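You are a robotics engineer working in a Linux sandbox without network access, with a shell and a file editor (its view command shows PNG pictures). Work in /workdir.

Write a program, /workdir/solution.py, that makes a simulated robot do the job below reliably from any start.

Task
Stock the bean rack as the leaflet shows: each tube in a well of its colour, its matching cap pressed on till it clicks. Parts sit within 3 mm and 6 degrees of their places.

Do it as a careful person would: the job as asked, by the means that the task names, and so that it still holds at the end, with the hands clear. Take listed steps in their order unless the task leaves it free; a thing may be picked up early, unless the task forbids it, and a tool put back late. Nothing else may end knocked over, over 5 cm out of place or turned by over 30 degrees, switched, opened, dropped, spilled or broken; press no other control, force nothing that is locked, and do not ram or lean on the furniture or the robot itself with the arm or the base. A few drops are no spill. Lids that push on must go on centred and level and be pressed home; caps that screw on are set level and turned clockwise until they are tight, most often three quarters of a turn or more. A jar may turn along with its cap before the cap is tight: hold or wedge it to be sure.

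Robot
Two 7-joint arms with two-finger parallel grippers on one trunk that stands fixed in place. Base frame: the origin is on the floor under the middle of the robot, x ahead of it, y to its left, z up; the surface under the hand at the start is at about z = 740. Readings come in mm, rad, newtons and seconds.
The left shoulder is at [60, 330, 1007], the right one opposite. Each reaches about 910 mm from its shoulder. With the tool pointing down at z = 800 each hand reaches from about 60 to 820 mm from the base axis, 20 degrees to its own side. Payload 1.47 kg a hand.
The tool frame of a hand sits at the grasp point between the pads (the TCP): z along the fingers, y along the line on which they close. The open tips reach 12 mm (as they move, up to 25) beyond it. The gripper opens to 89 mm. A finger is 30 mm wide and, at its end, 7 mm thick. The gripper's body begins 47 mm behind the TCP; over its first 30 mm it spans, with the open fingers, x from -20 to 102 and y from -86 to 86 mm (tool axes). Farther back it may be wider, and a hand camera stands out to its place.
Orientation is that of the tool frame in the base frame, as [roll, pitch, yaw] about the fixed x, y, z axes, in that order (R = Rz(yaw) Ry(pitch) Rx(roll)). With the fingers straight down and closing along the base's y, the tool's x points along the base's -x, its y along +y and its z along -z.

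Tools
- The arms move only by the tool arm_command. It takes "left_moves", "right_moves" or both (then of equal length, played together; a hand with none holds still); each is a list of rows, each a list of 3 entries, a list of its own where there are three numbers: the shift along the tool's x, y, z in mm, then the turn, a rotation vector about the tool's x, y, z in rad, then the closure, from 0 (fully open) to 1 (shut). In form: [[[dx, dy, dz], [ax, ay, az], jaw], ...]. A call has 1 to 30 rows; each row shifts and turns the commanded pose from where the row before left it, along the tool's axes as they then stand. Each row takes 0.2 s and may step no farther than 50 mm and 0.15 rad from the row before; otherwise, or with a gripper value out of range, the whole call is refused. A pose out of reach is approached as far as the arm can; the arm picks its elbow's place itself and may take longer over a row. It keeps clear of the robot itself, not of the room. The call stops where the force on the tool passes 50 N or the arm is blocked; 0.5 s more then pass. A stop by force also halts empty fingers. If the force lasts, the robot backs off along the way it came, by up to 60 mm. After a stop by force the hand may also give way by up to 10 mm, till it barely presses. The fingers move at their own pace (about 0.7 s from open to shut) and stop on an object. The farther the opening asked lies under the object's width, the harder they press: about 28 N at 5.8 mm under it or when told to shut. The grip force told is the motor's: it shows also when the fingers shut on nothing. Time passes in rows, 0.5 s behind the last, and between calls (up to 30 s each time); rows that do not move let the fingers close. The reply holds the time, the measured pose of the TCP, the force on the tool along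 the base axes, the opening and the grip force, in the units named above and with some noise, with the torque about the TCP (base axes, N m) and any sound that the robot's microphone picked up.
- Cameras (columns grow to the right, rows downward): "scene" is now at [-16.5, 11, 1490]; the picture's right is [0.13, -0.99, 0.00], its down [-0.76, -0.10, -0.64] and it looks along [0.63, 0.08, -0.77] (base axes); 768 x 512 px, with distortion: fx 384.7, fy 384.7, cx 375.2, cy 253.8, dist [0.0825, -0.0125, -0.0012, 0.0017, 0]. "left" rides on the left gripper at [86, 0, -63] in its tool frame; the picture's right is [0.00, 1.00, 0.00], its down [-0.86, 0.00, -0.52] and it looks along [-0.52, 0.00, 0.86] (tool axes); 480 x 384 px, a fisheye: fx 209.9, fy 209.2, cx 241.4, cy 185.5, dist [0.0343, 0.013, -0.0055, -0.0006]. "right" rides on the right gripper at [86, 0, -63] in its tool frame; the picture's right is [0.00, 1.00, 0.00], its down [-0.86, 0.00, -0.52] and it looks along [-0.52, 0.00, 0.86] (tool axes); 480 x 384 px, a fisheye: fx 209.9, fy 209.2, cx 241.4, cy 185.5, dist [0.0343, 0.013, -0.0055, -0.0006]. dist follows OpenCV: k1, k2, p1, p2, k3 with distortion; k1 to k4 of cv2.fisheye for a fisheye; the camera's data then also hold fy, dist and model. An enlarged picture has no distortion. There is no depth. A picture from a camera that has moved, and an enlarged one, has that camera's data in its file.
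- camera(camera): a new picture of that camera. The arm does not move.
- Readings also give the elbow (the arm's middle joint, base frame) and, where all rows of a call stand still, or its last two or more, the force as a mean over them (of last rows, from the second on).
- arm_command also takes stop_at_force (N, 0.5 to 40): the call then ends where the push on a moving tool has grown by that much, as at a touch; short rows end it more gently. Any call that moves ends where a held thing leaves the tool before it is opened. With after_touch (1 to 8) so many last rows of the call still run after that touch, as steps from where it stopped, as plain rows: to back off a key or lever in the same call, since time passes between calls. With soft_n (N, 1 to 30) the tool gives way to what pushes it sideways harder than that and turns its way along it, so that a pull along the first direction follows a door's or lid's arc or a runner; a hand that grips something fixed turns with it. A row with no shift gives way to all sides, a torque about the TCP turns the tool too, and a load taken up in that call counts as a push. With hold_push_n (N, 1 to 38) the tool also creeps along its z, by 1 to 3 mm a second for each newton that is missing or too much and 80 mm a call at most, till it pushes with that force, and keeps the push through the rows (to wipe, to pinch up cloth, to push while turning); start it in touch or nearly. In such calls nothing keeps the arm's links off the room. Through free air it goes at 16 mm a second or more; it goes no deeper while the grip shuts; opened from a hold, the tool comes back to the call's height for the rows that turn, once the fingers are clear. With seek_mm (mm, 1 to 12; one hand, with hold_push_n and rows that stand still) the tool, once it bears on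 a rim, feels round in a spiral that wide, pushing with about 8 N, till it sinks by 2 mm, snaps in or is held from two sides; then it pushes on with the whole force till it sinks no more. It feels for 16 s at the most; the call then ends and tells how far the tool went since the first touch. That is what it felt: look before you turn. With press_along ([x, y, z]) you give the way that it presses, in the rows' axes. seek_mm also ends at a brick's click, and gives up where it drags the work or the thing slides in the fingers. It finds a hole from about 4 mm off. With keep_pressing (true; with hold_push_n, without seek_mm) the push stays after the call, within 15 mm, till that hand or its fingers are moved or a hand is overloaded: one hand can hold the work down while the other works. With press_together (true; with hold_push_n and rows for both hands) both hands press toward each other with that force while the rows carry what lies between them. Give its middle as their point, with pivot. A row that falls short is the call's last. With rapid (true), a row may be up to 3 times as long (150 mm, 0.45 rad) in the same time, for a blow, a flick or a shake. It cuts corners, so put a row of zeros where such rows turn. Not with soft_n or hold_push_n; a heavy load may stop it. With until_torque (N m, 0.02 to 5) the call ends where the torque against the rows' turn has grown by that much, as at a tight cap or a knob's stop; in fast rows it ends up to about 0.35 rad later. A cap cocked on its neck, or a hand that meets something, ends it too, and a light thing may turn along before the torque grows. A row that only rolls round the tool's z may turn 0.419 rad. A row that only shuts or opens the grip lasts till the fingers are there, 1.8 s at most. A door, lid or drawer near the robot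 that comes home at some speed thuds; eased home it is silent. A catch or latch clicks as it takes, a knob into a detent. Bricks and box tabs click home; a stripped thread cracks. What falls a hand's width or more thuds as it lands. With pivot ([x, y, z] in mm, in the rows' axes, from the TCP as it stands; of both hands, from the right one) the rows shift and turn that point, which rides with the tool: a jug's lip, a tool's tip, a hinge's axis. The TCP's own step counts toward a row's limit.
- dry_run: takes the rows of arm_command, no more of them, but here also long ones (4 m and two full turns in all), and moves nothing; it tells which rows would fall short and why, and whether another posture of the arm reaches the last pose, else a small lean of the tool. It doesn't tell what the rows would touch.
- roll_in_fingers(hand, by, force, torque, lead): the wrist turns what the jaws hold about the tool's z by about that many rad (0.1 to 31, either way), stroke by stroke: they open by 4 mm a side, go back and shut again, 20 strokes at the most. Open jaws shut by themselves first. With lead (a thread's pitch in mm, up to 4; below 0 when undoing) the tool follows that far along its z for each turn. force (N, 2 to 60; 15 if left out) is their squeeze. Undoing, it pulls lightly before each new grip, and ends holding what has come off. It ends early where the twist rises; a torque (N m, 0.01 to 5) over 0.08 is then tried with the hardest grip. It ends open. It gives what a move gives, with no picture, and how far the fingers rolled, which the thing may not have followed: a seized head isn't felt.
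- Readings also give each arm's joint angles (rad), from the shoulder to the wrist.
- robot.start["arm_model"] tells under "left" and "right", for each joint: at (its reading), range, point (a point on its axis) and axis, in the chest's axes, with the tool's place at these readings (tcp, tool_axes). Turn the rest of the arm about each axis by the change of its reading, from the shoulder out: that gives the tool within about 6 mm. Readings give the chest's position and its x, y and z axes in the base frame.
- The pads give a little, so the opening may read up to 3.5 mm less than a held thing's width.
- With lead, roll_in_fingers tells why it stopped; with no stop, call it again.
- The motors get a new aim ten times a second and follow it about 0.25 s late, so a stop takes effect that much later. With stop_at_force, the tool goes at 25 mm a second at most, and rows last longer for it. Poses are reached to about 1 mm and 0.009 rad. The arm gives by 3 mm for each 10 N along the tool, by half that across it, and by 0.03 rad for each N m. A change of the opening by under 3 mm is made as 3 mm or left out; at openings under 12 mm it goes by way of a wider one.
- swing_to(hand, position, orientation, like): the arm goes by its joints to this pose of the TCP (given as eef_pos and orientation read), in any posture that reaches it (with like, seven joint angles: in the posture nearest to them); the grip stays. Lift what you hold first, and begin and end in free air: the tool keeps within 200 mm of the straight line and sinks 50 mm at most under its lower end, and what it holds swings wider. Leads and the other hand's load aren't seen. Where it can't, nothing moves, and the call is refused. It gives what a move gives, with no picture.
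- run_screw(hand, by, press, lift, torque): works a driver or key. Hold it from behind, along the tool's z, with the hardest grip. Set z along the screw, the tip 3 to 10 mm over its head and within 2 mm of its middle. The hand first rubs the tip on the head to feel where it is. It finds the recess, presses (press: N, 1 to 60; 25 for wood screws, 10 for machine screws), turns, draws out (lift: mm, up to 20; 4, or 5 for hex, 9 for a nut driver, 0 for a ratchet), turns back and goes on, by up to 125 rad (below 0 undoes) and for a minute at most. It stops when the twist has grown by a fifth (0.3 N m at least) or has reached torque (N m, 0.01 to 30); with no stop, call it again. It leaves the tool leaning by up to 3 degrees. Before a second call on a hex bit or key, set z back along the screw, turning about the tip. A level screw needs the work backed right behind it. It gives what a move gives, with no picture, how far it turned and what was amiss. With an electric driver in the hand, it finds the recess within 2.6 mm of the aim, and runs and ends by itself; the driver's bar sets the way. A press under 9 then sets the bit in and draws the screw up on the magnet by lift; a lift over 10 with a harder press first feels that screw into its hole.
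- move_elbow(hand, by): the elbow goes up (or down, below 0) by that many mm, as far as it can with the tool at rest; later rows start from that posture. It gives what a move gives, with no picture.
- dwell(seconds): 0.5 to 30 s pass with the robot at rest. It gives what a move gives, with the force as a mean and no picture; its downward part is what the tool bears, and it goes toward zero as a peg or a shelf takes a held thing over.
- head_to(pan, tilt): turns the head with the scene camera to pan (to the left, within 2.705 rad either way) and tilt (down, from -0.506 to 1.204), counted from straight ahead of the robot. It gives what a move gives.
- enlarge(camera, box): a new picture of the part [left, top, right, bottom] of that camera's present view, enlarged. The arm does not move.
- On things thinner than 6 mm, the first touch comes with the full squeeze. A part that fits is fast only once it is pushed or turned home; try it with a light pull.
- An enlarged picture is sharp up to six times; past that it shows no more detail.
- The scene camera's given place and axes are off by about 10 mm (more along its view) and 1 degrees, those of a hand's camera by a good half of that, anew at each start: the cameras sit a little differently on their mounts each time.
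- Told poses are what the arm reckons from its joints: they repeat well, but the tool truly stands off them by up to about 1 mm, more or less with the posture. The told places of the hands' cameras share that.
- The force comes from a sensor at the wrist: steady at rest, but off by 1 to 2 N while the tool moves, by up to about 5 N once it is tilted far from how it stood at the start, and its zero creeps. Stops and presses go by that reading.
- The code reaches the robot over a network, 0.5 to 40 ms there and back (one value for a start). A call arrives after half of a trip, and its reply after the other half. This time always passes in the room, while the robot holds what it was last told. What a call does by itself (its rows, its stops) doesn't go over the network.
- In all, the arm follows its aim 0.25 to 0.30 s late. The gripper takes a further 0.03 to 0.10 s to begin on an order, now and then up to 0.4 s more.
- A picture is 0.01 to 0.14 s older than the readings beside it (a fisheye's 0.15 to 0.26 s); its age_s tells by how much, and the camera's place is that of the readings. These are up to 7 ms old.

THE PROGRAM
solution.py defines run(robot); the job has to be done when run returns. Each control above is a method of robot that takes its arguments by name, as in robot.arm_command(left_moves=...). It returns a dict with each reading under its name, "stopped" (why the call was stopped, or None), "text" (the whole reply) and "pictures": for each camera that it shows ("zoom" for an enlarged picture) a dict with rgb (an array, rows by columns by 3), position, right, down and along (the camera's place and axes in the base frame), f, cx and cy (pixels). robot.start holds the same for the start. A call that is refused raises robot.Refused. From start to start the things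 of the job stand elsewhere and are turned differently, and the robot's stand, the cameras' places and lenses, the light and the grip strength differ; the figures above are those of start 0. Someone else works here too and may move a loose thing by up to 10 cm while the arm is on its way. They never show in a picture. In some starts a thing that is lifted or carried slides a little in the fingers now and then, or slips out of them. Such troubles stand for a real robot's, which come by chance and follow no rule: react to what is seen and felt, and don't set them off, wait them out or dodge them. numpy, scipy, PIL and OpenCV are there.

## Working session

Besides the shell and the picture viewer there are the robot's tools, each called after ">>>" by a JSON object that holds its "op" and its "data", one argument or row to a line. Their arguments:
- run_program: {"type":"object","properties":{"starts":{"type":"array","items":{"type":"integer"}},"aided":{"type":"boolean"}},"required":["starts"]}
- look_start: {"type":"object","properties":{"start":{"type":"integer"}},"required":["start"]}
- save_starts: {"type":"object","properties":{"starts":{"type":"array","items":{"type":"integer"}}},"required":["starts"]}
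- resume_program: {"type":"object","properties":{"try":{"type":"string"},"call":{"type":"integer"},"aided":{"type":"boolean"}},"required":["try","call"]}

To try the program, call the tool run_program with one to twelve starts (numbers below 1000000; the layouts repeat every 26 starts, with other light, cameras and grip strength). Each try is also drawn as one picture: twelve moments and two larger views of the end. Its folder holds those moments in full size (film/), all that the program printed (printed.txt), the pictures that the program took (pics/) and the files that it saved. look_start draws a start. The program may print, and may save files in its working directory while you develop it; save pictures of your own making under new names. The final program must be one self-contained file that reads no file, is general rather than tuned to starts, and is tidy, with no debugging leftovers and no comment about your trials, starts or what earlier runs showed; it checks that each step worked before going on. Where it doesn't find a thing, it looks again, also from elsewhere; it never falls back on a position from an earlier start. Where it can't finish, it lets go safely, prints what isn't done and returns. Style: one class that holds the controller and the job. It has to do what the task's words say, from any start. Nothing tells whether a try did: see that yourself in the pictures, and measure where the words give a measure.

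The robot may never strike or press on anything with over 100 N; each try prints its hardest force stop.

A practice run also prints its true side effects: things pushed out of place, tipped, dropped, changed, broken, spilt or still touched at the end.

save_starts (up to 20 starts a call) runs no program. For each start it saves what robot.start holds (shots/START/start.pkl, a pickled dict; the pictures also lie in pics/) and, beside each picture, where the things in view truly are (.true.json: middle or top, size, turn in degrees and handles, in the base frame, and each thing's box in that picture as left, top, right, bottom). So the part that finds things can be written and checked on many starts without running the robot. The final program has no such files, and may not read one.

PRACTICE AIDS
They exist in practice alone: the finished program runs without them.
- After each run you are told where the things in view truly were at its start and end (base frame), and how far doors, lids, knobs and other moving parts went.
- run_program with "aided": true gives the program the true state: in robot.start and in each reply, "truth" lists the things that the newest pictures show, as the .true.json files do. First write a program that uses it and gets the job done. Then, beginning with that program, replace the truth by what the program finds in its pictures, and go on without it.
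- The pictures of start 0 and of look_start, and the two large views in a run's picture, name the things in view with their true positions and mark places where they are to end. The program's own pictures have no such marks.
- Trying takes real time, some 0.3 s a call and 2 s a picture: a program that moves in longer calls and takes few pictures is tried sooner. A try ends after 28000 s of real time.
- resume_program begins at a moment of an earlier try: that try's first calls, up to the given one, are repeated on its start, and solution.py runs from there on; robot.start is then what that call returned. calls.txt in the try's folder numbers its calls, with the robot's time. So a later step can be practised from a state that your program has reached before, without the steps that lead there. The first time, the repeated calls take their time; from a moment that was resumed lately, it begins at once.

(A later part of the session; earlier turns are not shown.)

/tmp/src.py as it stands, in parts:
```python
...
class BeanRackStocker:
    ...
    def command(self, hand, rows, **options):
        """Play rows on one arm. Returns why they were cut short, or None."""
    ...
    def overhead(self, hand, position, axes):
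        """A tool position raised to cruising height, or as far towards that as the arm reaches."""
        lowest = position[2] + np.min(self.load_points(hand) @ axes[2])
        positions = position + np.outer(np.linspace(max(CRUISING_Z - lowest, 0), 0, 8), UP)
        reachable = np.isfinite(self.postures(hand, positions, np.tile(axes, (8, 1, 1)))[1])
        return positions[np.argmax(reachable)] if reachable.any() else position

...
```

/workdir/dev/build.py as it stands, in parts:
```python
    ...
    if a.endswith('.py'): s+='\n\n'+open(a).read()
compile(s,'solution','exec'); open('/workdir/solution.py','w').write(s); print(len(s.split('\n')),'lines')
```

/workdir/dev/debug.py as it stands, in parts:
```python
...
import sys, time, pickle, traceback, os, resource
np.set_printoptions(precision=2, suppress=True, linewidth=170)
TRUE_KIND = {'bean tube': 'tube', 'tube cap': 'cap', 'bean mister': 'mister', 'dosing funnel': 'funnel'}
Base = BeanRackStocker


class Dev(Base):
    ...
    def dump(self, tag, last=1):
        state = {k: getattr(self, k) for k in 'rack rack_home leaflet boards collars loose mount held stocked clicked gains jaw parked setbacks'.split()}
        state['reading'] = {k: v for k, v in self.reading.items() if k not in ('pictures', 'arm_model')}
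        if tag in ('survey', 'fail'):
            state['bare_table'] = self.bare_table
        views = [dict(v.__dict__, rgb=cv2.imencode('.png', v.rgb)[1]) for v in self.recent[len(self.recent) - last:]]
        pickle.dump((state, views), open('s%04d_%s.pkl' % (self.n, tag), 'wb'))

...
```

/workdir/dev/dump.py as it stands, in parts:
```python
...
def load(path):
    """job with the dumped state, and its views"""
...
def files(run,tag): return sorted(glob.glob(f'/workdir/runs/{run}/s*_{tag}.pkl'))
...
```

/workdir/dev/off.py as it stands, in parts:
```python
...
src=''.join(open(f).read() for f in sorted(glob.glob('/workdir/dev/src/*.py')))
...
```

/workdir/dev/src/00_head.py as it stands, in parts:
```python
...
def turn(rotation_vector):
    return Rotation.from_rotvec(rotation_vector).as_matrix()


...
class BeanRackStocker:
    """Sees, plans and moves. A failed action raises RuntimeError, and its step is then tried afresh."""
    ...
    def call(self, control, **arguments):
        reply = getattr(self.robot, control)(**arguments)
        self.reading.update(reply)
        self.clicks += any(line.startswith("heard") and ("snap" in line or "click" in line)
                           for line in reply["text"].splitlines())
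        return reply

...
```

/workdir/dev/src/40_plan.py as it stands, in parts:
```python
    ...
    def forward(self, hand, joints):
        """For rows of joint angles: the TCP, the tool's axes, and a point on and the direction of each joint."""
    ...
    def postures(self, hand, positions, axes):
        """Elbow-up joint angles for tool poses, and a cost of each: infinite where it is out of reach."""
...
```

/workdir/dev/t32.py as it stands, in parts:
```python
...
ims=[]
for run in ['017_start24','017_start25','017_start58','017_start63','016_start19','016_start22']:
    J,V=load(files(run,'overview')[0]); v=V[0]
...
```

>>> {"op": "resume_program", "data": {
  "try": "018_start78",
  "call": 589,
  "aided": true
}}

```text
start 78: the program ran to its end; ended at 607 s after 18 calls; force stops 0; side effects: cellar tube4 is still touched; picture: runs/020_start78/film.png
truly, at the start (base frame, mm): tube rack middle [549.0, 35.0, 763.0], turned 172.0 degrees; bean tube middle [760.0, 223.0, 785.0], turned -68.0 degrees; bean tube middle [729.0, 490.0, 755.0], turned -5.0 degrees; bean tube middle [499.0, 227.0, 799.0], turned -24.0 degrees; bean tube middle [661.0, 413.0, 799.0], turned -13.0 degrees; bean tube middle [431.0, 423.0, 755.0], turned -96.0 degrees; bean tube middle [563.0, 158.0, 755.0], turned -2.0 degrees; bean tube middle [714.0, 290.0, 799.0], turned -14.0 degrees; dosing funnel middle [586.0, -263.0, 773.0], turned -23.0 degrees; bean mister middle [432.0, 351.0, 755.0], turned 84.0 degrees; tube cap middle [513.0, -180.0, 758.0], turned -159.0 degrees; tube cap middle [573.0, -193.0, 758.0], turned 180.0 degrees; tube cap middle [609.0, -376.0, 756.0], turned 96.0 degrees; tube cap middle [540.0, -332.0, 758.0], turned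 -90.0 degrees; tube cap middle [680.0, -332.0, 758.0], turned -90.0 degrees; tube cap middle [693.0, -205.0, 758.0], turned 88.0 degrees
truly, at the end (base frame, mm): tube rack middle [549.0, 35.0, 763.0], turned 172.0 degrees; bean tube middle [760.0, 223.0, 785.0], turned -68.0 degrees; bean tube middle [729.0, 490.0, 755.0], turned -5.0 degrees; bean tube middle [518.0, 12.0, 817.0], turned -41.0 degrees; bean tube middle [625.0, -4.0, 817.0], turned -58.0 degrees; bean tube middle [430.0, 422.0, 879.0], turned -88.0 degrees; bean tube middle [465.0, 19.0, 817.0], turned -52.0 degrees; bean tube middle [571.0, 4.0, 817.0], turned -44.0 degrees; dosing funnel middle [586.0, -263.0, 773.0], turned -23.0 degrees; bean mister middle [432.0, 351.0, 755.0], turned 84.0 degrees; tube cap middle [465.0, 19.0, 862.0], turned -69.0 degrees; tube cap middle [573.0, -193.0, 758.0], turned 180.0 degrees; tube cap middle [609.0, -376.0, 756.0], turned 96.0 degrees; tube cap middle [625.0, -4.0, 862.0], turned -120.0 degrees; tube cap middle [518.0, 12.0, 862.0], turned -120.0 degrees; tube cap middle [693.0, -205.0, 758.0], turned 88.0 degrees
t: 599.7
left_eef_pos: [450.4, 420.4, 767.9]
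left_orientation: [-3.14, -0.002, -0.094]
left_ft_force: [0.0, -0.5, 1.4]
left_mean force: [-0.04, -0.5, 0.84]
left_ft_torque: [0.06, 0.07, 0.0]
left_grip_width: 30.0
left_grip_force: 28.1
left_joint angles: [-0.208, 0.173, -0.017, 2.506, 0.003, 0.461, -0.323]
left_elbow: [160.0, 351.
600.5 [449.7, 420.2, 782.2] 30.0 27.9 [-0.1, -0.3, 0.3] None [([430.0, 422.0, 769.0], 90)] []
601.3 [450.1, 420.4, 797.3] 30.0 28.3 [0.3, -0.6, 0.2] None [([430.0, 423.0, 784.0], 90)] []
602.1 [450.3, 420.2, 813.1] 30.0 28.0 [0.2, -0.6, -0.1] None [([430.0, 423.0, 800.0], 90)] []
602.9 [449.6, 420.3, 827.5] 30.0 27.9 [0.6, -0.9, 0.1] None [([430.0, 422.0, 815.0], 90)] []
603.7 [450.5, 420.4, 842.5] 30.0 0.3 [-0.2, -0.7, 0.4] None [([431.0, 422.0, 819.0], 110)] []
604.5 [450.3, 420.4, 857.7] 30.0 28.4 [0.1, -0.5, 0.3] None [([431.0, 422.0, 834.0], 110)] []
605.2 [449.9, 420.4, 872.4] 30.0 27.9 [0.1, -0.4, 0.3] None [([431.0, 422.0, 848.0], 110)] []
606.0 [450.2, 420.4, 887.8] 30.0 27.8 [-0.2, -0.9, 0.2] None [([431.0, 422.0, 864.0], 110)] []
606.8 [449.9, 420.3, 902.5] 30.0 27.7 [0.4, -0.8, -0.3] None [([430.0, 422.0, 879.0], 110)] []
```

```bash
cd /workdir; cat > solution.py <<'E'
def run(robot):
    H = 55
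    r = robot.arm_command(left_moves=[[[0, 0, -H / 5], [0, 0, 0], 1.0]] * 5)
    for i in range(4):
        c = robot.camera(camera="left")
        print(r["t"], r["left_eef_pos"], r["left_grip_width"], r["left_grip_force"], r["stopped"],
              [(t["centre"], t.get("tilt")) for t in c.get("truth", []) if t["name"] == "bean tube" and t["centre"][0] < 660 and t["centre"][1] > 300],
              [l for l in r["text"].splitlines() if l.startswith("heard")])
        r = robot.arm_command(left_moves=[[[0, 0, 0], [0, 0, 0], 0.5]])
E
```

```text
(no output)
```

>>> {"op": "resume_program", "data": {
  "try": "018_start78",
  "call": 589,
  "aided": true
}}

```text
start 78: the program ran to its end; ended at 605 s after 9 calls; force stops 0; side effects: none; picture: runs/021_start78/film.png
truly, at the start (base frame, mm): tube rack middle [549.0, 35.0, 763.0], turned 172.0 degrees; bean tube middle [760.0, 223.0, 785.0], turned -68.0 degrees; bean tube middle [729.0, 490.0, 755.0], turned -5.0 degrees; bean tube middle [499.0, 227.0, 799.0], turned -24.0 degrees; bean tube middle [661.0, 413.0, 799.0], turned -13.0 degrees; bean tube middle [431.0, 423.0, 755.0], turned -96.0 degrees; bean tube middle [563.0, 158.0, 755.0], turned -2.0 degrees; bean tube middle [714.0, 290.0, 799.0], turned -14.0 degrees; dosing funnel middle [586.0, -263.0, 773.0], turned -23.0 degrees; bean mister middle [432.0, 351.0, 755.0], turned 84.0 degrees; tube cap middle [513.0, -180.0, 758.0], turned -159.0 degrees; tube cap middle [573.0, -193.0, 758.0], turned 180.0 degrees; tube cap middle [609.0, -376.0, 756.0], turned 96.0 degrees; tube cap middle [540.0, -332.0, 758.0], turned -90.0 degrees; tube cap middle [680.0, -332.0, 758.0], turned -90.0 degrees; tube cap middle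 [693.0, -205.0, 758.0], turned 88.0 degrees
truly, at the end (base frame, mm): tube rack middle [549.0, 35.0, 763.0], turned 172.0 degrees; bean tube middle [760.0, 223.0, 785.0], turned -68.0 degrees; bean tube middle [729.0, 490.0, 755.0], turned -5.0 degrees; bean tube middle [518.0, 12.0, 817.0], turned -41.0 degrees; bean tube middle [625.0, -4.0, 817.0], turned -58.0 degrees; bean tube middle [437.0, 412.0, 755.0], turned -93.0 degrees; bean tube middle [465.0, 19.0, 817.0], turned -52.0 degrees; bean tube middle [571.0, 4.0, 817.0], turned -44.0 degrees; dosing funnel middle [586.0, -263.0, 773.0], turned -23.0 degrees; bean mister middle [432.0, 351.0, 755.0], turned 84.0 degrees; tube cap middle [465.0, 19.0, 862.0], turned -69.0 degrees; tube cap middle [573.0, -193.0, 758.0], turned 180.0 degrees; tube cap middle [609.0, -376.0, 756.0], turned 96.0 degrees; tube cap middle [625.0, -4.0, 862.0], turned -120.0 degrees; tube cap middle [518.0, 12.0, 862.0], turned -120.0 degrees; tube cap middle [693.0, -205.0, 758.0], turned 88.0 degrees
601.3 [449.9, 420.1, 822.3] 30.0 27.9 None [([430.0, 422.0, 809.0], 90)] []
602.3 [450.0, 420.1, 822.4] 44.4 0.1 None [([437.0, 412.0, 755.0], 90)] ['heard: thud']
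603.1 [450.0, 420.1, 822.3] 44.4 0.2 None [([437.0, 412.0, 755.0], 90)] []
603.9 [450.0, 420.1, 822.3] 44.4 0.2 None [([437.0, 412.0, 755.0], 90)] []
```

```bash
cd /workdir; cat > solution.py <<'E'
def tell(robot, r):
    c = robot.camera(camera="left")
    print(r["t"], r["left_eef_pos"], r["left_grip_width"], r["left_grip_force"], r["stopped"],
          [(t["centre"], t.get("tilt")) for t in c.get("truth", []) if t["name"] == "bean tube" and t["centre"][0] < 660 and t["centre"][1] > 300],
          [l for l in r["text"].splitlines() if l.startswith("heard")])
def run(robot):
    for i in range(13):
        tell(robot, robot.arm_command(left_moves=[[[0, 0, -2], [0, 0, 0], 1.0]] * 4))
    for i in range(3):
        tell(robot, robot.arm_command(left_moves=[[[0, 0, 0], [0, 0, 0], 0.5]]))
E
```

```text
(no output)
```

>>> {"op": "resume_program", "data": {
  "try": "018_start78",
  "call": 589,
  "aided": true
}}

```text
start 78: the program ran to its end; ended at 620 s after 32 calls; force stops 0; side effects: none; picture: runs/022_start78/film.png
truly, at the start (base frame, mm): tube rack middle [549.0, 35.0, 763.0], turned 172.0 degrees; bean tube middle [760.0, 223.0, 785.0], turned -68.0 degrees; bean tube middle [729.0, 490.0, 755.0], turned -5.0 degrees; bean tube middle [499.0, 227.0, 799.0], turned -24.0 degrees; bean tube middle [661.0, 413.0, 799.0], turned -13.0 degrees; bean tube middle [431.0, 423.0, 755.0], turned -96.0 degrees; bean tube middle [563.0, 158.0, 755.0], turned -2.0 degrees; bean tube middle [714.0, 290.0, 799.0], turned -14.0 degrees; dosing funnel middle [586.0, -263.0, 773.0], turned -23.0 degrees; bean mister middle [432.0, 351.0, 755.0], turned 84.0 degrees; tube cap middle [513.0, -180.0, 758.0], turned -159.0 degrees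; tube cap middle [573.0, -193.0, 758.0], turned 180.0 degrees; tube cap middle [609.0, -376.0, 756.0], turned 96.0 degrees; tube cap middle [540.0, -332.0, 758.0], turned -90.0 degrees; tube cap middle [680.0, -332.0, 758.0], turned -90.0 degrees; tube cap middle [693.0, -205.0, 758.0], turned 88.0 degrees
truly, at the end (base frame, mm): tube rack middle [549.0, 35.0, 763.0], turned 172.0 degrees; bean tube middle [760.0, 223.0, 785.0], turned -68.0 degrees; bean tube middle [729.0, 490.0, 755.0], turned -5.0 degrees; bean tube middle [518.0, 12.0, 817.0], turned -41.0 degrees; bean tube middle [625.0, -4.0, 817.0], turned -58.0 degrees; bean tube middle [433.0, 423.0, 755.0], turned -95.0 degrees; bean tube middle [465.0, 19.0, 817.0], turned -52.0 degrees; bean tube middle [571.0, 4.0, 817.0], turned -44.0 degrees; dosing funnel middle [586.0, -263.0, 773.0], turned -23.0 degrees; bean mister middle [432.0, 351.0, 755.0], turned 84.0 degrees; tube cap middle [465.0, 19.0, 862.0], turned -69.0 degrees; tube cap middle [573.0, -193.0, 758.0], turned 180.0 degrees; tube cap middle [609.0, -376.0, 756.0], turned 96.0 degrees; tube cap middle [625.0, -4.0, 862.0], turned -120.0 degrees; tube cap middle [518.0, 12.0, 862.0], turned -120.0 degrees; tube cap middle [693.0, -205.0, 758.0], turned 88.0 degrees
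601.1 [449.9, 420.2, 776.0] 30.0 27.9 None [([430.0, 422.0, 763.0], 90)] []
602.5 [449.6, 420.3, 783.2] 28.3 28.3 None [([432.0, 422.0, 756.0], 90)] []
603.9 [450.0, 420.1, 791.4] 28.3 28.0 None [([432.0, 422.0, 764.0], 90)] []
605.3 [450.3, 420.4, 799.5] 28.3 27.9 None [([432.0, 422.0, 772.0], 90)] []
606.7 [450.4, 420.4, 807.5] 28.3 27.9 None [([432.0, 422.0, 780.0], 90)] []
608.1 [450.1, 420.3, 815.6] 28.3 28.4 None [([432.0, 422.0, 789.0], 90)] []
609.5 [450.3, 420.5, 823.9] 28.3 27.9 None [([432.0, 422.0, 797.0], 90)] []
610.9 [450.2, 420.4, 831.5] 28.3 27.8 None [([432.0, 422.0, 804.0], 90)] []
612.2 [450.2, 420.3, 839.8] 28.3 27.7 None [([432.0, 422.0, 813.0], 90)] []
613.6 [450.4, 420.2, 847.8] 28.3 28.1 None [([432.0, 422.0, 821.0], 90)] []
615.0 [450.6, 420.4, 855.0] 28.3 28.0 None [([432.0, 422.0, 828.0], 90)] []
616.4 [450.5, 420.3, 863.9] 28.3 28.6 None [([432.0, 422.0, 837.0], 90)] []
617.8 [450.3, 420.2, 871.6] 28.3 27.8 None [([432.0, 422.0, 845.0], 90)] []
618.8 [450.3, 420.2, 871.6] 44.4 0.0 None [([433.0, 423.0, 755.0], 90)] ['heard: thud']
619.6 [450.3, 420.2, 871.5] 44.4 0.2 None [([433.0, 423.0, 755.0], 90)] []
620.4 [450.3, 420.2, 871.6] 44.4 0.0 None [([433.0, 423.0, 755.0], 90)] []
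```

```bash
cd /workdir; sed -i 's/range(13)/range(16)/' solution.py
```

```text
(no output)
```

>>> {"op": "resume_program", "data": {
  "try": "018_start78",
  "call": 589,
  "aided": true
}}

```text
start 78: the program ran to its end; ended at 625 s after 38 calls; force stops 0; side effects: none; picture: runs/023_start78/film.png
truly, at the start (base frame, mm): tube rack middle [549.0, 35.0, 763.0], turned 172.0 degrees; bean tube middle [760.0, 223.0, 785.0], turned -68.0 degrees; bean tube middle [729.0, 490.0, 755.0], turned -5.0 degrees; bean tube middle [499.0, 227.0, 799.0], turned -24.0 degrees; bean tube middle [661.0, 413.0, 799.0], turned -13.0 degrees; bean tube middle [431.0, 423.0, 755.0], turned -96.0 degrees; bean tube middle [563.0, 158.0, 755.0], turned -2.0 degrees; bean tube middle [714.0, 290.0, 799.0], turned -14.0 degrees; dosing funnel middle [586.0, -263.0, 773.0], turned -23.0 degrees; bean mister middle [432.0, 351.0, 755.0], turned 84.0 degrees; tube cap middle [513.0, -180.0, 758.0], turned -159.0 degrees; tube cap middle [573.0, -193.0, 758.0], turned 180.0 degrees; tube cap middle [609.0, -376.0, 756.0], turned 96.0 degrees; tube cap middle [540.0, -332.0, 758.0], turned -90.0 degrees; tube cap middle [680.0, -332.0, 758.0], turned -90.0 degrees; tube cap middle [693.0, -205.0, 758.0], turned 88.0 degrees
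truly, at the end (base frame, mm): tube rack middle [549.0, 35.0, 763.0], turned 172.0 degrees; bean tube middle [760.0, 223.0, 785.0], turned -68.0 degrees; bean tube middle [729.0, 490.0, 755.0], turned -5.0 degrees; bean tube middle [518.0, 12.0, 817.0], turned -41.0 degrees; bean tube middle [625.0, -4.0, 817.0], turned -58.0 degrees; bean tube middle [456.0, 415.0, 755.0], turned -94.0 degrees; bean tube middle [465.0, 19.0, 817.0], turned -52.0 degrees; bean tube middle [571.0, 4.0, 817.0], turned -44.0 degrees; dosing funnel middle [586.0, -263.0, 773.0], turned -23.0 degrees; bean mister middle [432.0, 351.0, 755.0], turned 84.0 degrees; tube cap middle [465.0, 19.0, 862.0], turned -69.0 degrees; tube cap middle [573.0, -193.0, 758.0], turned 180.0 degrees; tube cap middle [609.0, -376.0, 756.0], turned 96.0 degrees; tube cap middle [625.0, -4.0, 862.0], turned -120.0 degrees; tube cap middle [518.0, 12.0, 862.0], turned -120.0 degrees; tube cap middle [693.0, -205.0, 758.0], turned 88.0 degrees
601.1 [449.9, 420.2, 776.0] 30.0 27.9 None [([430.0, 422.0, 763.0], 90)] []
602.5 [449.7, 420.3, 783.0] 30.0 28.3 None [([430.0, 422.0, 770.0], 90)] []
603.9 [450.8, 420.1, 791.5] 30.0 28.0 None [([431.0, 422.0, 779.0], 90)] []
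605.3 [450.7, 420.4, 799.8] 30.0 27.9 None [([431.0, 422.0, 787.0], 90)] []
606.6 [450.4, 420.3, 807.8] 30.0 27.9 None [([430.0, 422.0, 795.0], 90)] []
608.0 [450.3, 420.2, 815.6] 30.0 28.4 None [([430.0, 422.0, 803.0], 90)] []
609.4 [450.4, 420.4, 823.4] 30.0 27.9 None [([430.0, 422.0, 810.0], 90)] []
610.8 [450.2, 420.2, 831.3] 30.0 27.8 None [([430.0, 422.0, 818.0], 90)] []
612.2 [450.3, 420.3, 839.6] 30.0 27.7 None [([430.0, 422.0, 827.0], 90)] []
613.6 [450.4, 420.2, 848.2] 30.0 28.1 None [([430.0, 422.0, 835.0], 90)] []
615.0 [450.3, 420.4, 854.9] 29.5 28.0 None [([430.0, 422.0, 842.0], 90)] []
616.4 [450.4, 420.3, 863.4] 29.5 28.6 None [([430.0, 422.0, 850.0], 90)] []
617.8 [450.5, 420.3, 871.5] 29.5 27.8 None [([430.0, 422.0, 859.0], 90)] []
619.2 [450.7, 420.3, 880.0] 29.5 28.0 None [([430.0, 422.0, 867.0], 90)] []
620.6 [450.2, 420.4, 887.2] 29.5 27.8 None [([430.0, 422.0, 874.0], 90)] []
622.0 [450.2, 420.3, 895.8] 29.5 27.9 None [([430.0, 422.0, 883.0], 90)] []
623.0 [450.3, 420.3, 895.8] 44.4 0.0 None [([456.0, 415.0, 755.0], 90)] ['heard: thud']
623.8 [450.3, 420.3, 895.8] 44.4 0.0 None [([456.0, 415.0, 755.0], 90)] []
624.5 [450.3, 420.3, 895.8] 44.4 0.1 None [([456.0, 415.0, 755.0], 90)] []
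```

```bash
cd /workdir; python3 - <<'E'
s=open('solution.py').read()
s=s.replace("""    for i in range(16):
        tell(robot, robot.arm_command(left_moves=[[[0, 0, -2], [0, 0, 0], 1.0]] * 4))
""","""    tell(robot, robot.arm_command(left_moves=[[[0, 0, -15], [0, 0, 0], 1.0]] * 12))
""")
open('solution.py','w').write(s)
E
```

```text
(no output)
```

>>> {"op": "resume_program", "data": {
  "try": "018_start78",
  "call": 589,
  "aided": true
}}

```text
start 78: the program ran to its end; ended at 605 s after 8 calls; force stops 0; side effects: none; picture: runs/024_start78/film.png
truly, at the start (base frame, mm): tube rack middle [549.0, 35.0, 763.0], turned 172.0 degrees; bean tube middle [760.0, 223.0, 785.0], turned -68.0 degrees; bean tube middle [729.0, 490.0, 755.0], turned -5.0 degrees; bean tube middle [499.0, 227.0, 799.0], turned -24.0 degrees; bean tube middle [661.0, 413.0, 799.0], turned -13.0 degrees; bean tube middle [431.0, 423.0, 755.0], turned -96.0 degrees; bean tube middle [563.0, 158.0, 755.0], turned -2.0 degrees; bean tube middle [714.0, 290.0, 799.0], turned -14.0 degrees; dosing funnel middle [586.0, -263.0, 773.0], turned -23.0 degrees; bean mister middle [432.0, 351.0, 755.0], turned 84.0 degrees; tube cap middle [513.0, -180.0, 758.0], turned -159.0 degrees; tube cap middle [573.0, -193.0, 758.0], turned 180.0 degrees; tube cap middle [609.0, -376.0, 756.0], turned 96.0 degrees; tube cap middle [540.0, -332.0, 758.0], turned -90.0 degrees; tube cap middle [680.0, -332.0, 758.0], turned -90.0 degrees; tube cap middle [693.0, -205.0, 758.0], turned 88.0 degrees
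truly, at the end (base frame, mm): tube rack middle [549.0, 35.0, 763.0], turned 172.0 degrees; bean tube middle [760.0, 223.0, 785.0], turned -68.0 degrees; bean tube middle [729.0, 490.0, 755.0], turned -5.0 degrees; bean tube middle [518.0, 12.0, 817.0], turned -41.0 degrees; bean tube middle [625.0, -4.0, 817.0], turned -58.0 degrees; bean tube middle [466.0, 417.0, 760.0], turned -80.0 degrees; bean tube middle [465.0, 19.0, 817.0], turned -52.0 degrees; bean tube middle [571.0, 4.0, 817.0], turned -44.0 degrees; dosing funnel middle [586.0, -263.0, 773.0], turned -23.0 degrees; bean mister middle [432.0, 351.0, 755.0], turned 84.0 degrees; tube cap middle [465.0, 19.0, 862.0], turned -69.0 degrees; tube cap middle [573.0, -193.0, 758.0], turned 180.0 degrees; tube cap middle [609.0, -376.0, 756.0], turned 96.0 degrees; tube cap middle [625.0, -4.0, 862.0], turned -120.0 degrees; tube cap middle [518.0, 12.0, 862.0], turned -120.0 degrees; tube cap middle [693.0, -205.0, 758.0], turned 88.0 degrees
602.7 [450.3, 420.7, 947.8] 30.0 27.9 None [([430.0, 423.0, 935.0], 90)] []
603.7 [450.4, 420.7, 947.9] 44.4 0.1 None [([466.0, 417.0, 760.0], 97)] ['heard: thud']
604.5 [450.4, 420.7, 947.8] 44.4 0.2 None [([466.0, 417.0, 760.0], 97)] []
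605.3 [450.4, 420.7, 947.8] 44.4 0.2 None [([466.0, 417.0, 760.0], 97)] []
```

```bash
cd /workdir; cat > dev/exp_slip.py <<'E'
import numpy as np, sys
from scipy.spatial.transform import Rotation as R
np.set_printoptions(precision=1, suppress=True, linewidth=170)
JAWS = [1.0]
def run(robot):
    st = dict(robot.start)
    def pose():
        return np.array(st["left_eef_pos"]), R.from_euler("xyz", st["left_orientation"]).as_matrix()
    def go(target, yaw, jaw, step=15):
        p, F = pose()
        A = R.from_rotvec([0, 0, yaw]).as_matrix() @ np.diag([1., -1, -1])
        spin = R.from_matrix(F.T @ A).as_rotvec(); shift = np.array(target) - p
        n = min(int(max(np.linalg.norm(shift) / step, np.linalg.norm(spin) / 0.14)) + 1, 30)
        sh = shift @ F @ R.from_rotvec(np.outer(np.arange(n) / n, spin)).as_matrix() / n
        r = robot.arm_command(left_moves=[[s.tolist(), (spin / n).tolist(), jaw] for s in sh]); st.update(r)
        return r
    def jaws(j):
        st.update(robot.arm_command(left_moves=[[[0, 0, 0], [0, 0, 0], j]]))
    def tube():
        c = robot.camera(camera="left")
        ts = [t for t in c["truth"] if t["name"] == "bean tube" and t["centre"][0] < 690 and t["centre"][1] > 120]
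        return ts[0] if ts else None
    home = np.array([340., 180., 768.]); yaw = -0.094; p = pose()[0]
    t = tube(); print(t)
    for i in range(45):
        jaw = JAWS[i % len(JAWS)]
        if i:
            t = tube()
            if t is None:
                go([430, 300, 1000], 0, 0.5, 40); t = tube()
            if t is None or abs(t["tilt"] - 90) > 3 or t["centre"][2] > 757: print("lost", t); return
            yaw = np.radians((t["turn"] + 90 + 90) % 180 - 90)
            p = np.array([*t["centre"][:2], 768.]) + 20 * np.array([np.cos(yaw), np.sin(yaw), 0])
            go(p + [0, 0, 50], yaw, 0.5, 40); go(p, yaw, 0.5, 10); jaws(jaw)
        else:
            jaws(jaw)
        w0 = st["left_grip_width"], st["left_grip_force"]
        for name, target, y, step in (("rise", p + [0, 0, 125], yaw, 15), ("move", home + [0, 0, 125], 0, 15), ("down", home + [0, 0, 20], 0, 15)):
            r = go(target, y, jaw, step); t = tube(); q, F = pose()
            rel = (np.array(t["centre"]) - q) @ F if t else None
            heard = [l for l in r["text"].splitlines() if l.startswith("heard")]
            if r["stopped"] or t is None or abs(rel[2] - 12.7) > 2.5 or abs(t["tilt"] - 90) > 2 or heard or name == "down":
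                print(i, jaw, w0, name, r["t"], q, r["left_grip_width"], r["left_grip_force"], rel, t and (t["centre"], t["turn"], t["tilt"]), (r["stopped"] or "")[:50], heard)
            if r["stopped"]:
                for k in range(2):
                    robot.dwell(seconds=1); t = tube(); print("     then", t and (t["centre"], t["turn"], t["tilt"]))
                break
        else:
            if abs(t["tilt"] - 90) < 3 and rel[2] < 15: go(home + [0, 0, 1], 0, jaw, 5)
        jaws(0.5); go(pose()[0] + [0, 0, 40], np.arctan2(pose()[1][1, 0], pose()[1][0, 0]), 0.5, 40)
E
python3 - <<'E'
import json
print(json.load(open('/workdir/shots/0/pics/000_scene.true.json'))['things'][2])
E
cp dev/exp_slip.py solution.py
```

```text
{'name': 'bean tube', 'centre': [729.0, 490.0, 755.0], 'size': [30.0, 30.0, 98.0], 'yaw': -5.0, 'tilt': 90, 'foot_top_z': [737.0, 772.0], 'box': [225, 194, 253, 208]}
```

```bash
cd /workdir; sed -i 's/t\["turn"\]/t["yaw"]/g' dev/exp_slip.py; cp dev/exp_slip.py solution.py
```

```text
(no output)
```

>>> {"op": "resume_program", "data": {
  "try": "018_start78",
  "call": 589,
  "aided": true
}}

```text
start 78: the program ran to its end; ended at 1143 s after 576 calls; force stops 0; side effects: none; picture: runs/025_start78/film.png
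truly, at the start (base frame, mm): tube rack middle [549.0, 35.0, 763.0], turned 172.0 degrees; bean tube middle [760.0, 223.0, 785.0], turned -68.0 degrees; bean tube middle [729.0, 490.0, 755.0], turned -5.0 degrees; bean tube middle [499.0, 227.0, 799.0], turned -24.0 degrees; bean tube middle [661.0, 413.0, 799.0], turned -13.0 degrees; bean tube middle [431.0, 423.0, 755.0], turned -96.0 degrees; bean tube middle [563.0, 158.0, 755.0], turned -2.0 degrees; bean tube middle [714.0, 290.0, 799.0], turned -14.0 degrees; dosing funnel middle [586.0, -263.0, 773.0], turned -23.0 degrees; bean mister middle [432.0, 351.0, 755.0], turned 84.0 degrees; tube cap middle [513.0, -180.0, 758.0], turned -159.0 degrees; tube cap middle [573.0, -193.0, 758.0], turned 180.0 degrees; tube cap middle [609.0, -376.0, 756.0], turned 96.0 degrees; tube cap middle [540.0, -332.0, 758.0], turned -90.0 degrees; tube cap middle [680.0, -332.0, 758.0], turned -90.0 degrees; tube cap middle [693.0, -205.0, 758.0], turned 88.0 degrees
truly, at the end (base frame, mm): tube rack middle [549.0, 35.0, 763.0], turned 172.0 degrees; bean tube middle [760.0, 223.0, 785.0], turned -68.0 degrees; bean tube middle [729.0, 490.0, 755.0], turned -5.0 degrees; bean tube middle [518.0, 12.0, 817.0], turned -41.0 degrees; bean tube middle [625.0, -4.0, 817.0], turned -58.0 degrees; bean tube middle [320.0, 181.0, 755.0], turned -90.0 degrees; bean tube middle [465.0, 19.0, 817.0], turned -52.0 degrees; bean tube middle [571.0, 4.0, 817.0], turned -44.0 degrees; dosing funnel middle [586.0, -263.0, 773.0], turned -23.0 degrees; bean mister middle [432.0, 351.0, 755.0], turned 84.0 degrees; tube cap middle [465.0, 19.0, 862.0], turned -69.0 degrees; tube cap middle [573.0, -193.0, 758.0], turned 180.0 degrees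; tube cap middle [609.0, -376.0, 756.0], turned 96.0 degrees; tube cap middle [625.0, -4.0, 862.0], turned -120.0 degrees; tube cap middle [518.0, 12.0, 862.0], turned -120.0 degrees; tube cap middle [693.0, -205.0, 758.0], turned 88.0 degrees
28.1 [-19.5  -0.3  13.9] ([321.0, 180.0, 773.0], -90.0, 90)  []
28 1.0 (29.3, 28.7) down 947.4 [340.4 179.6 787.4] 29.3 27.8 [-19.5  -0.4  16.3] ([321.0, 180.0, 771.0], -83.0, 95)  []
29 1.0 (29.5, 27.4) down 958.6 [338.3 179.8 788. ] 29.5 27.8 [-21.3  -0.2  12. ] ([317.0, 180.0, 776.0], -91.0, 90)  []
30 1.0 (29.5, 28.5) rise 966.8 [340.2 179.7 824.1] 0.0 23.3 [-18.2  -0.3  69.1] ([322.0, 180.0, 755.0], -91.0, 90) stopped in row 5 (left hand): the held thing left  []
     then ([322.0, 180.0, 755.0], -91.0, 90)
     then ([322.0, 180.0, 755.0], -91.0, 90)
31 1.0 (29.3, 27.7) down 980.7 [341.  179.9 787.9] 29.3 27.9 [-20.   -0.1  11.8] ([321.0, 180.0, 776.0], -89.0, 90)  []
32 1.0 (29.3, 28.1) down 992.9 [340.8 180.  788.2] 29.3 28.3 [-19.9  -0.1  13.1] ([321.0, 180.0, 775.0], -89.0, 91)  []
33 1.0 (29.3, 28.6) down 1005.3 [340.1 179.1 787.8] 29.3 27.9 [-20.1   0.   13.8] ([320.0, 179.0, 774.0], -89.0, 90)  []
34 1.0 (29.3, 28.1) down 1017.9 [340.8 180.4 787.6] 29.3 28.1 [-18.8  -0.5  12.6] ([322.0, 181.0, 775.0], -89.0, 90)  []
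35 1.0 (29.3, 27.7) down 1030.3 [340.5 179.3 787.6] 29.3 28.3 [-20.5   0.4  13.6] ([320.0, 179.0, 774.0], -89.0, 91)  []
36 1.0 (29.3, 27.3) down 1042.8 [340.3 179.9 786.9] 29.3 28.0 [-19.4  -0.   13.8] ([321.0, 180.0, 773.0], -89.0, 91)  []
37 1.0 (29.3, 28.0) down 1055.0 [339.3 180.1 787.8] 29.3 27.8 [-19.3  -0.   12.9] ([320.0, 180.0, 775.0], -90.0, 90)  []
38 1.0 (29.3, 27.5) down 1067.2 [339.8 179.3 787.9] 29.3 27.7 [-19.8   0.3  15.9] ([320.0, 179.0, 772.0], -83.0, 95)  []
39 1.0 (29.3, 27.9) down 1078.4 [340.1 179.9 788.1] 29.3 27.7 [-20.1   0.   13.1] ([320.0, 180.0, 775.0], -90.0, 90)  []
40 1.0 (30.0, 27.9) down 1091.2 [341.1 180.3 787.8] 29.5 27.7 [-20.1   0.2  12.8] ([321.0, 180.0, 775.0], -89.0, 90)  []
41 1.0 (29.3, 27.3) down 1103.5 [340.1 180.3 788. ] 29.3 27.8 [-20.   -0.7  13.1] ([320.0, 181.0, 775.0], -91.0, 90)  []
42 1.0 (29.3, 27.8) down 1116.0 [339.  180.2 788. ] 29.3 27.9 [-19.9   0.2  13.1] ([319.0, 180.0, 775.0], -91.0, 90)  []
43 1.0 (29.3, 27.9) rise 1125.3 [340.8 181.2 893.8] 29.3 28.2 [-18.7   0.1  30.9] ([322.0, 181.0, 863.0], -63.0, 110)  []
43 1.0 (29.3, 27.9) move 1126.1 [340.  180.1 892.3] 29.3 27.7 [-19.2   0.3  31.2] ([321.0, 180.0, 861.0], -62.0, 111)  []
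43 1.0 (29.3, 27.9) down 1128.1 [341.9 179.2 791.3] 29.3 27.5 [-19.6   0.2  27.5] ([322.0, 179.0, 764.0], -73.0, 102)  []
44 1.0 (29.3, 27.4) down 1139.3 [340.2 179.8 788.1] 29.3 27.9 [-21.2  -0.1  12.1] ([319.0, 180.0, 776.0], -90.0, 90)  []
```

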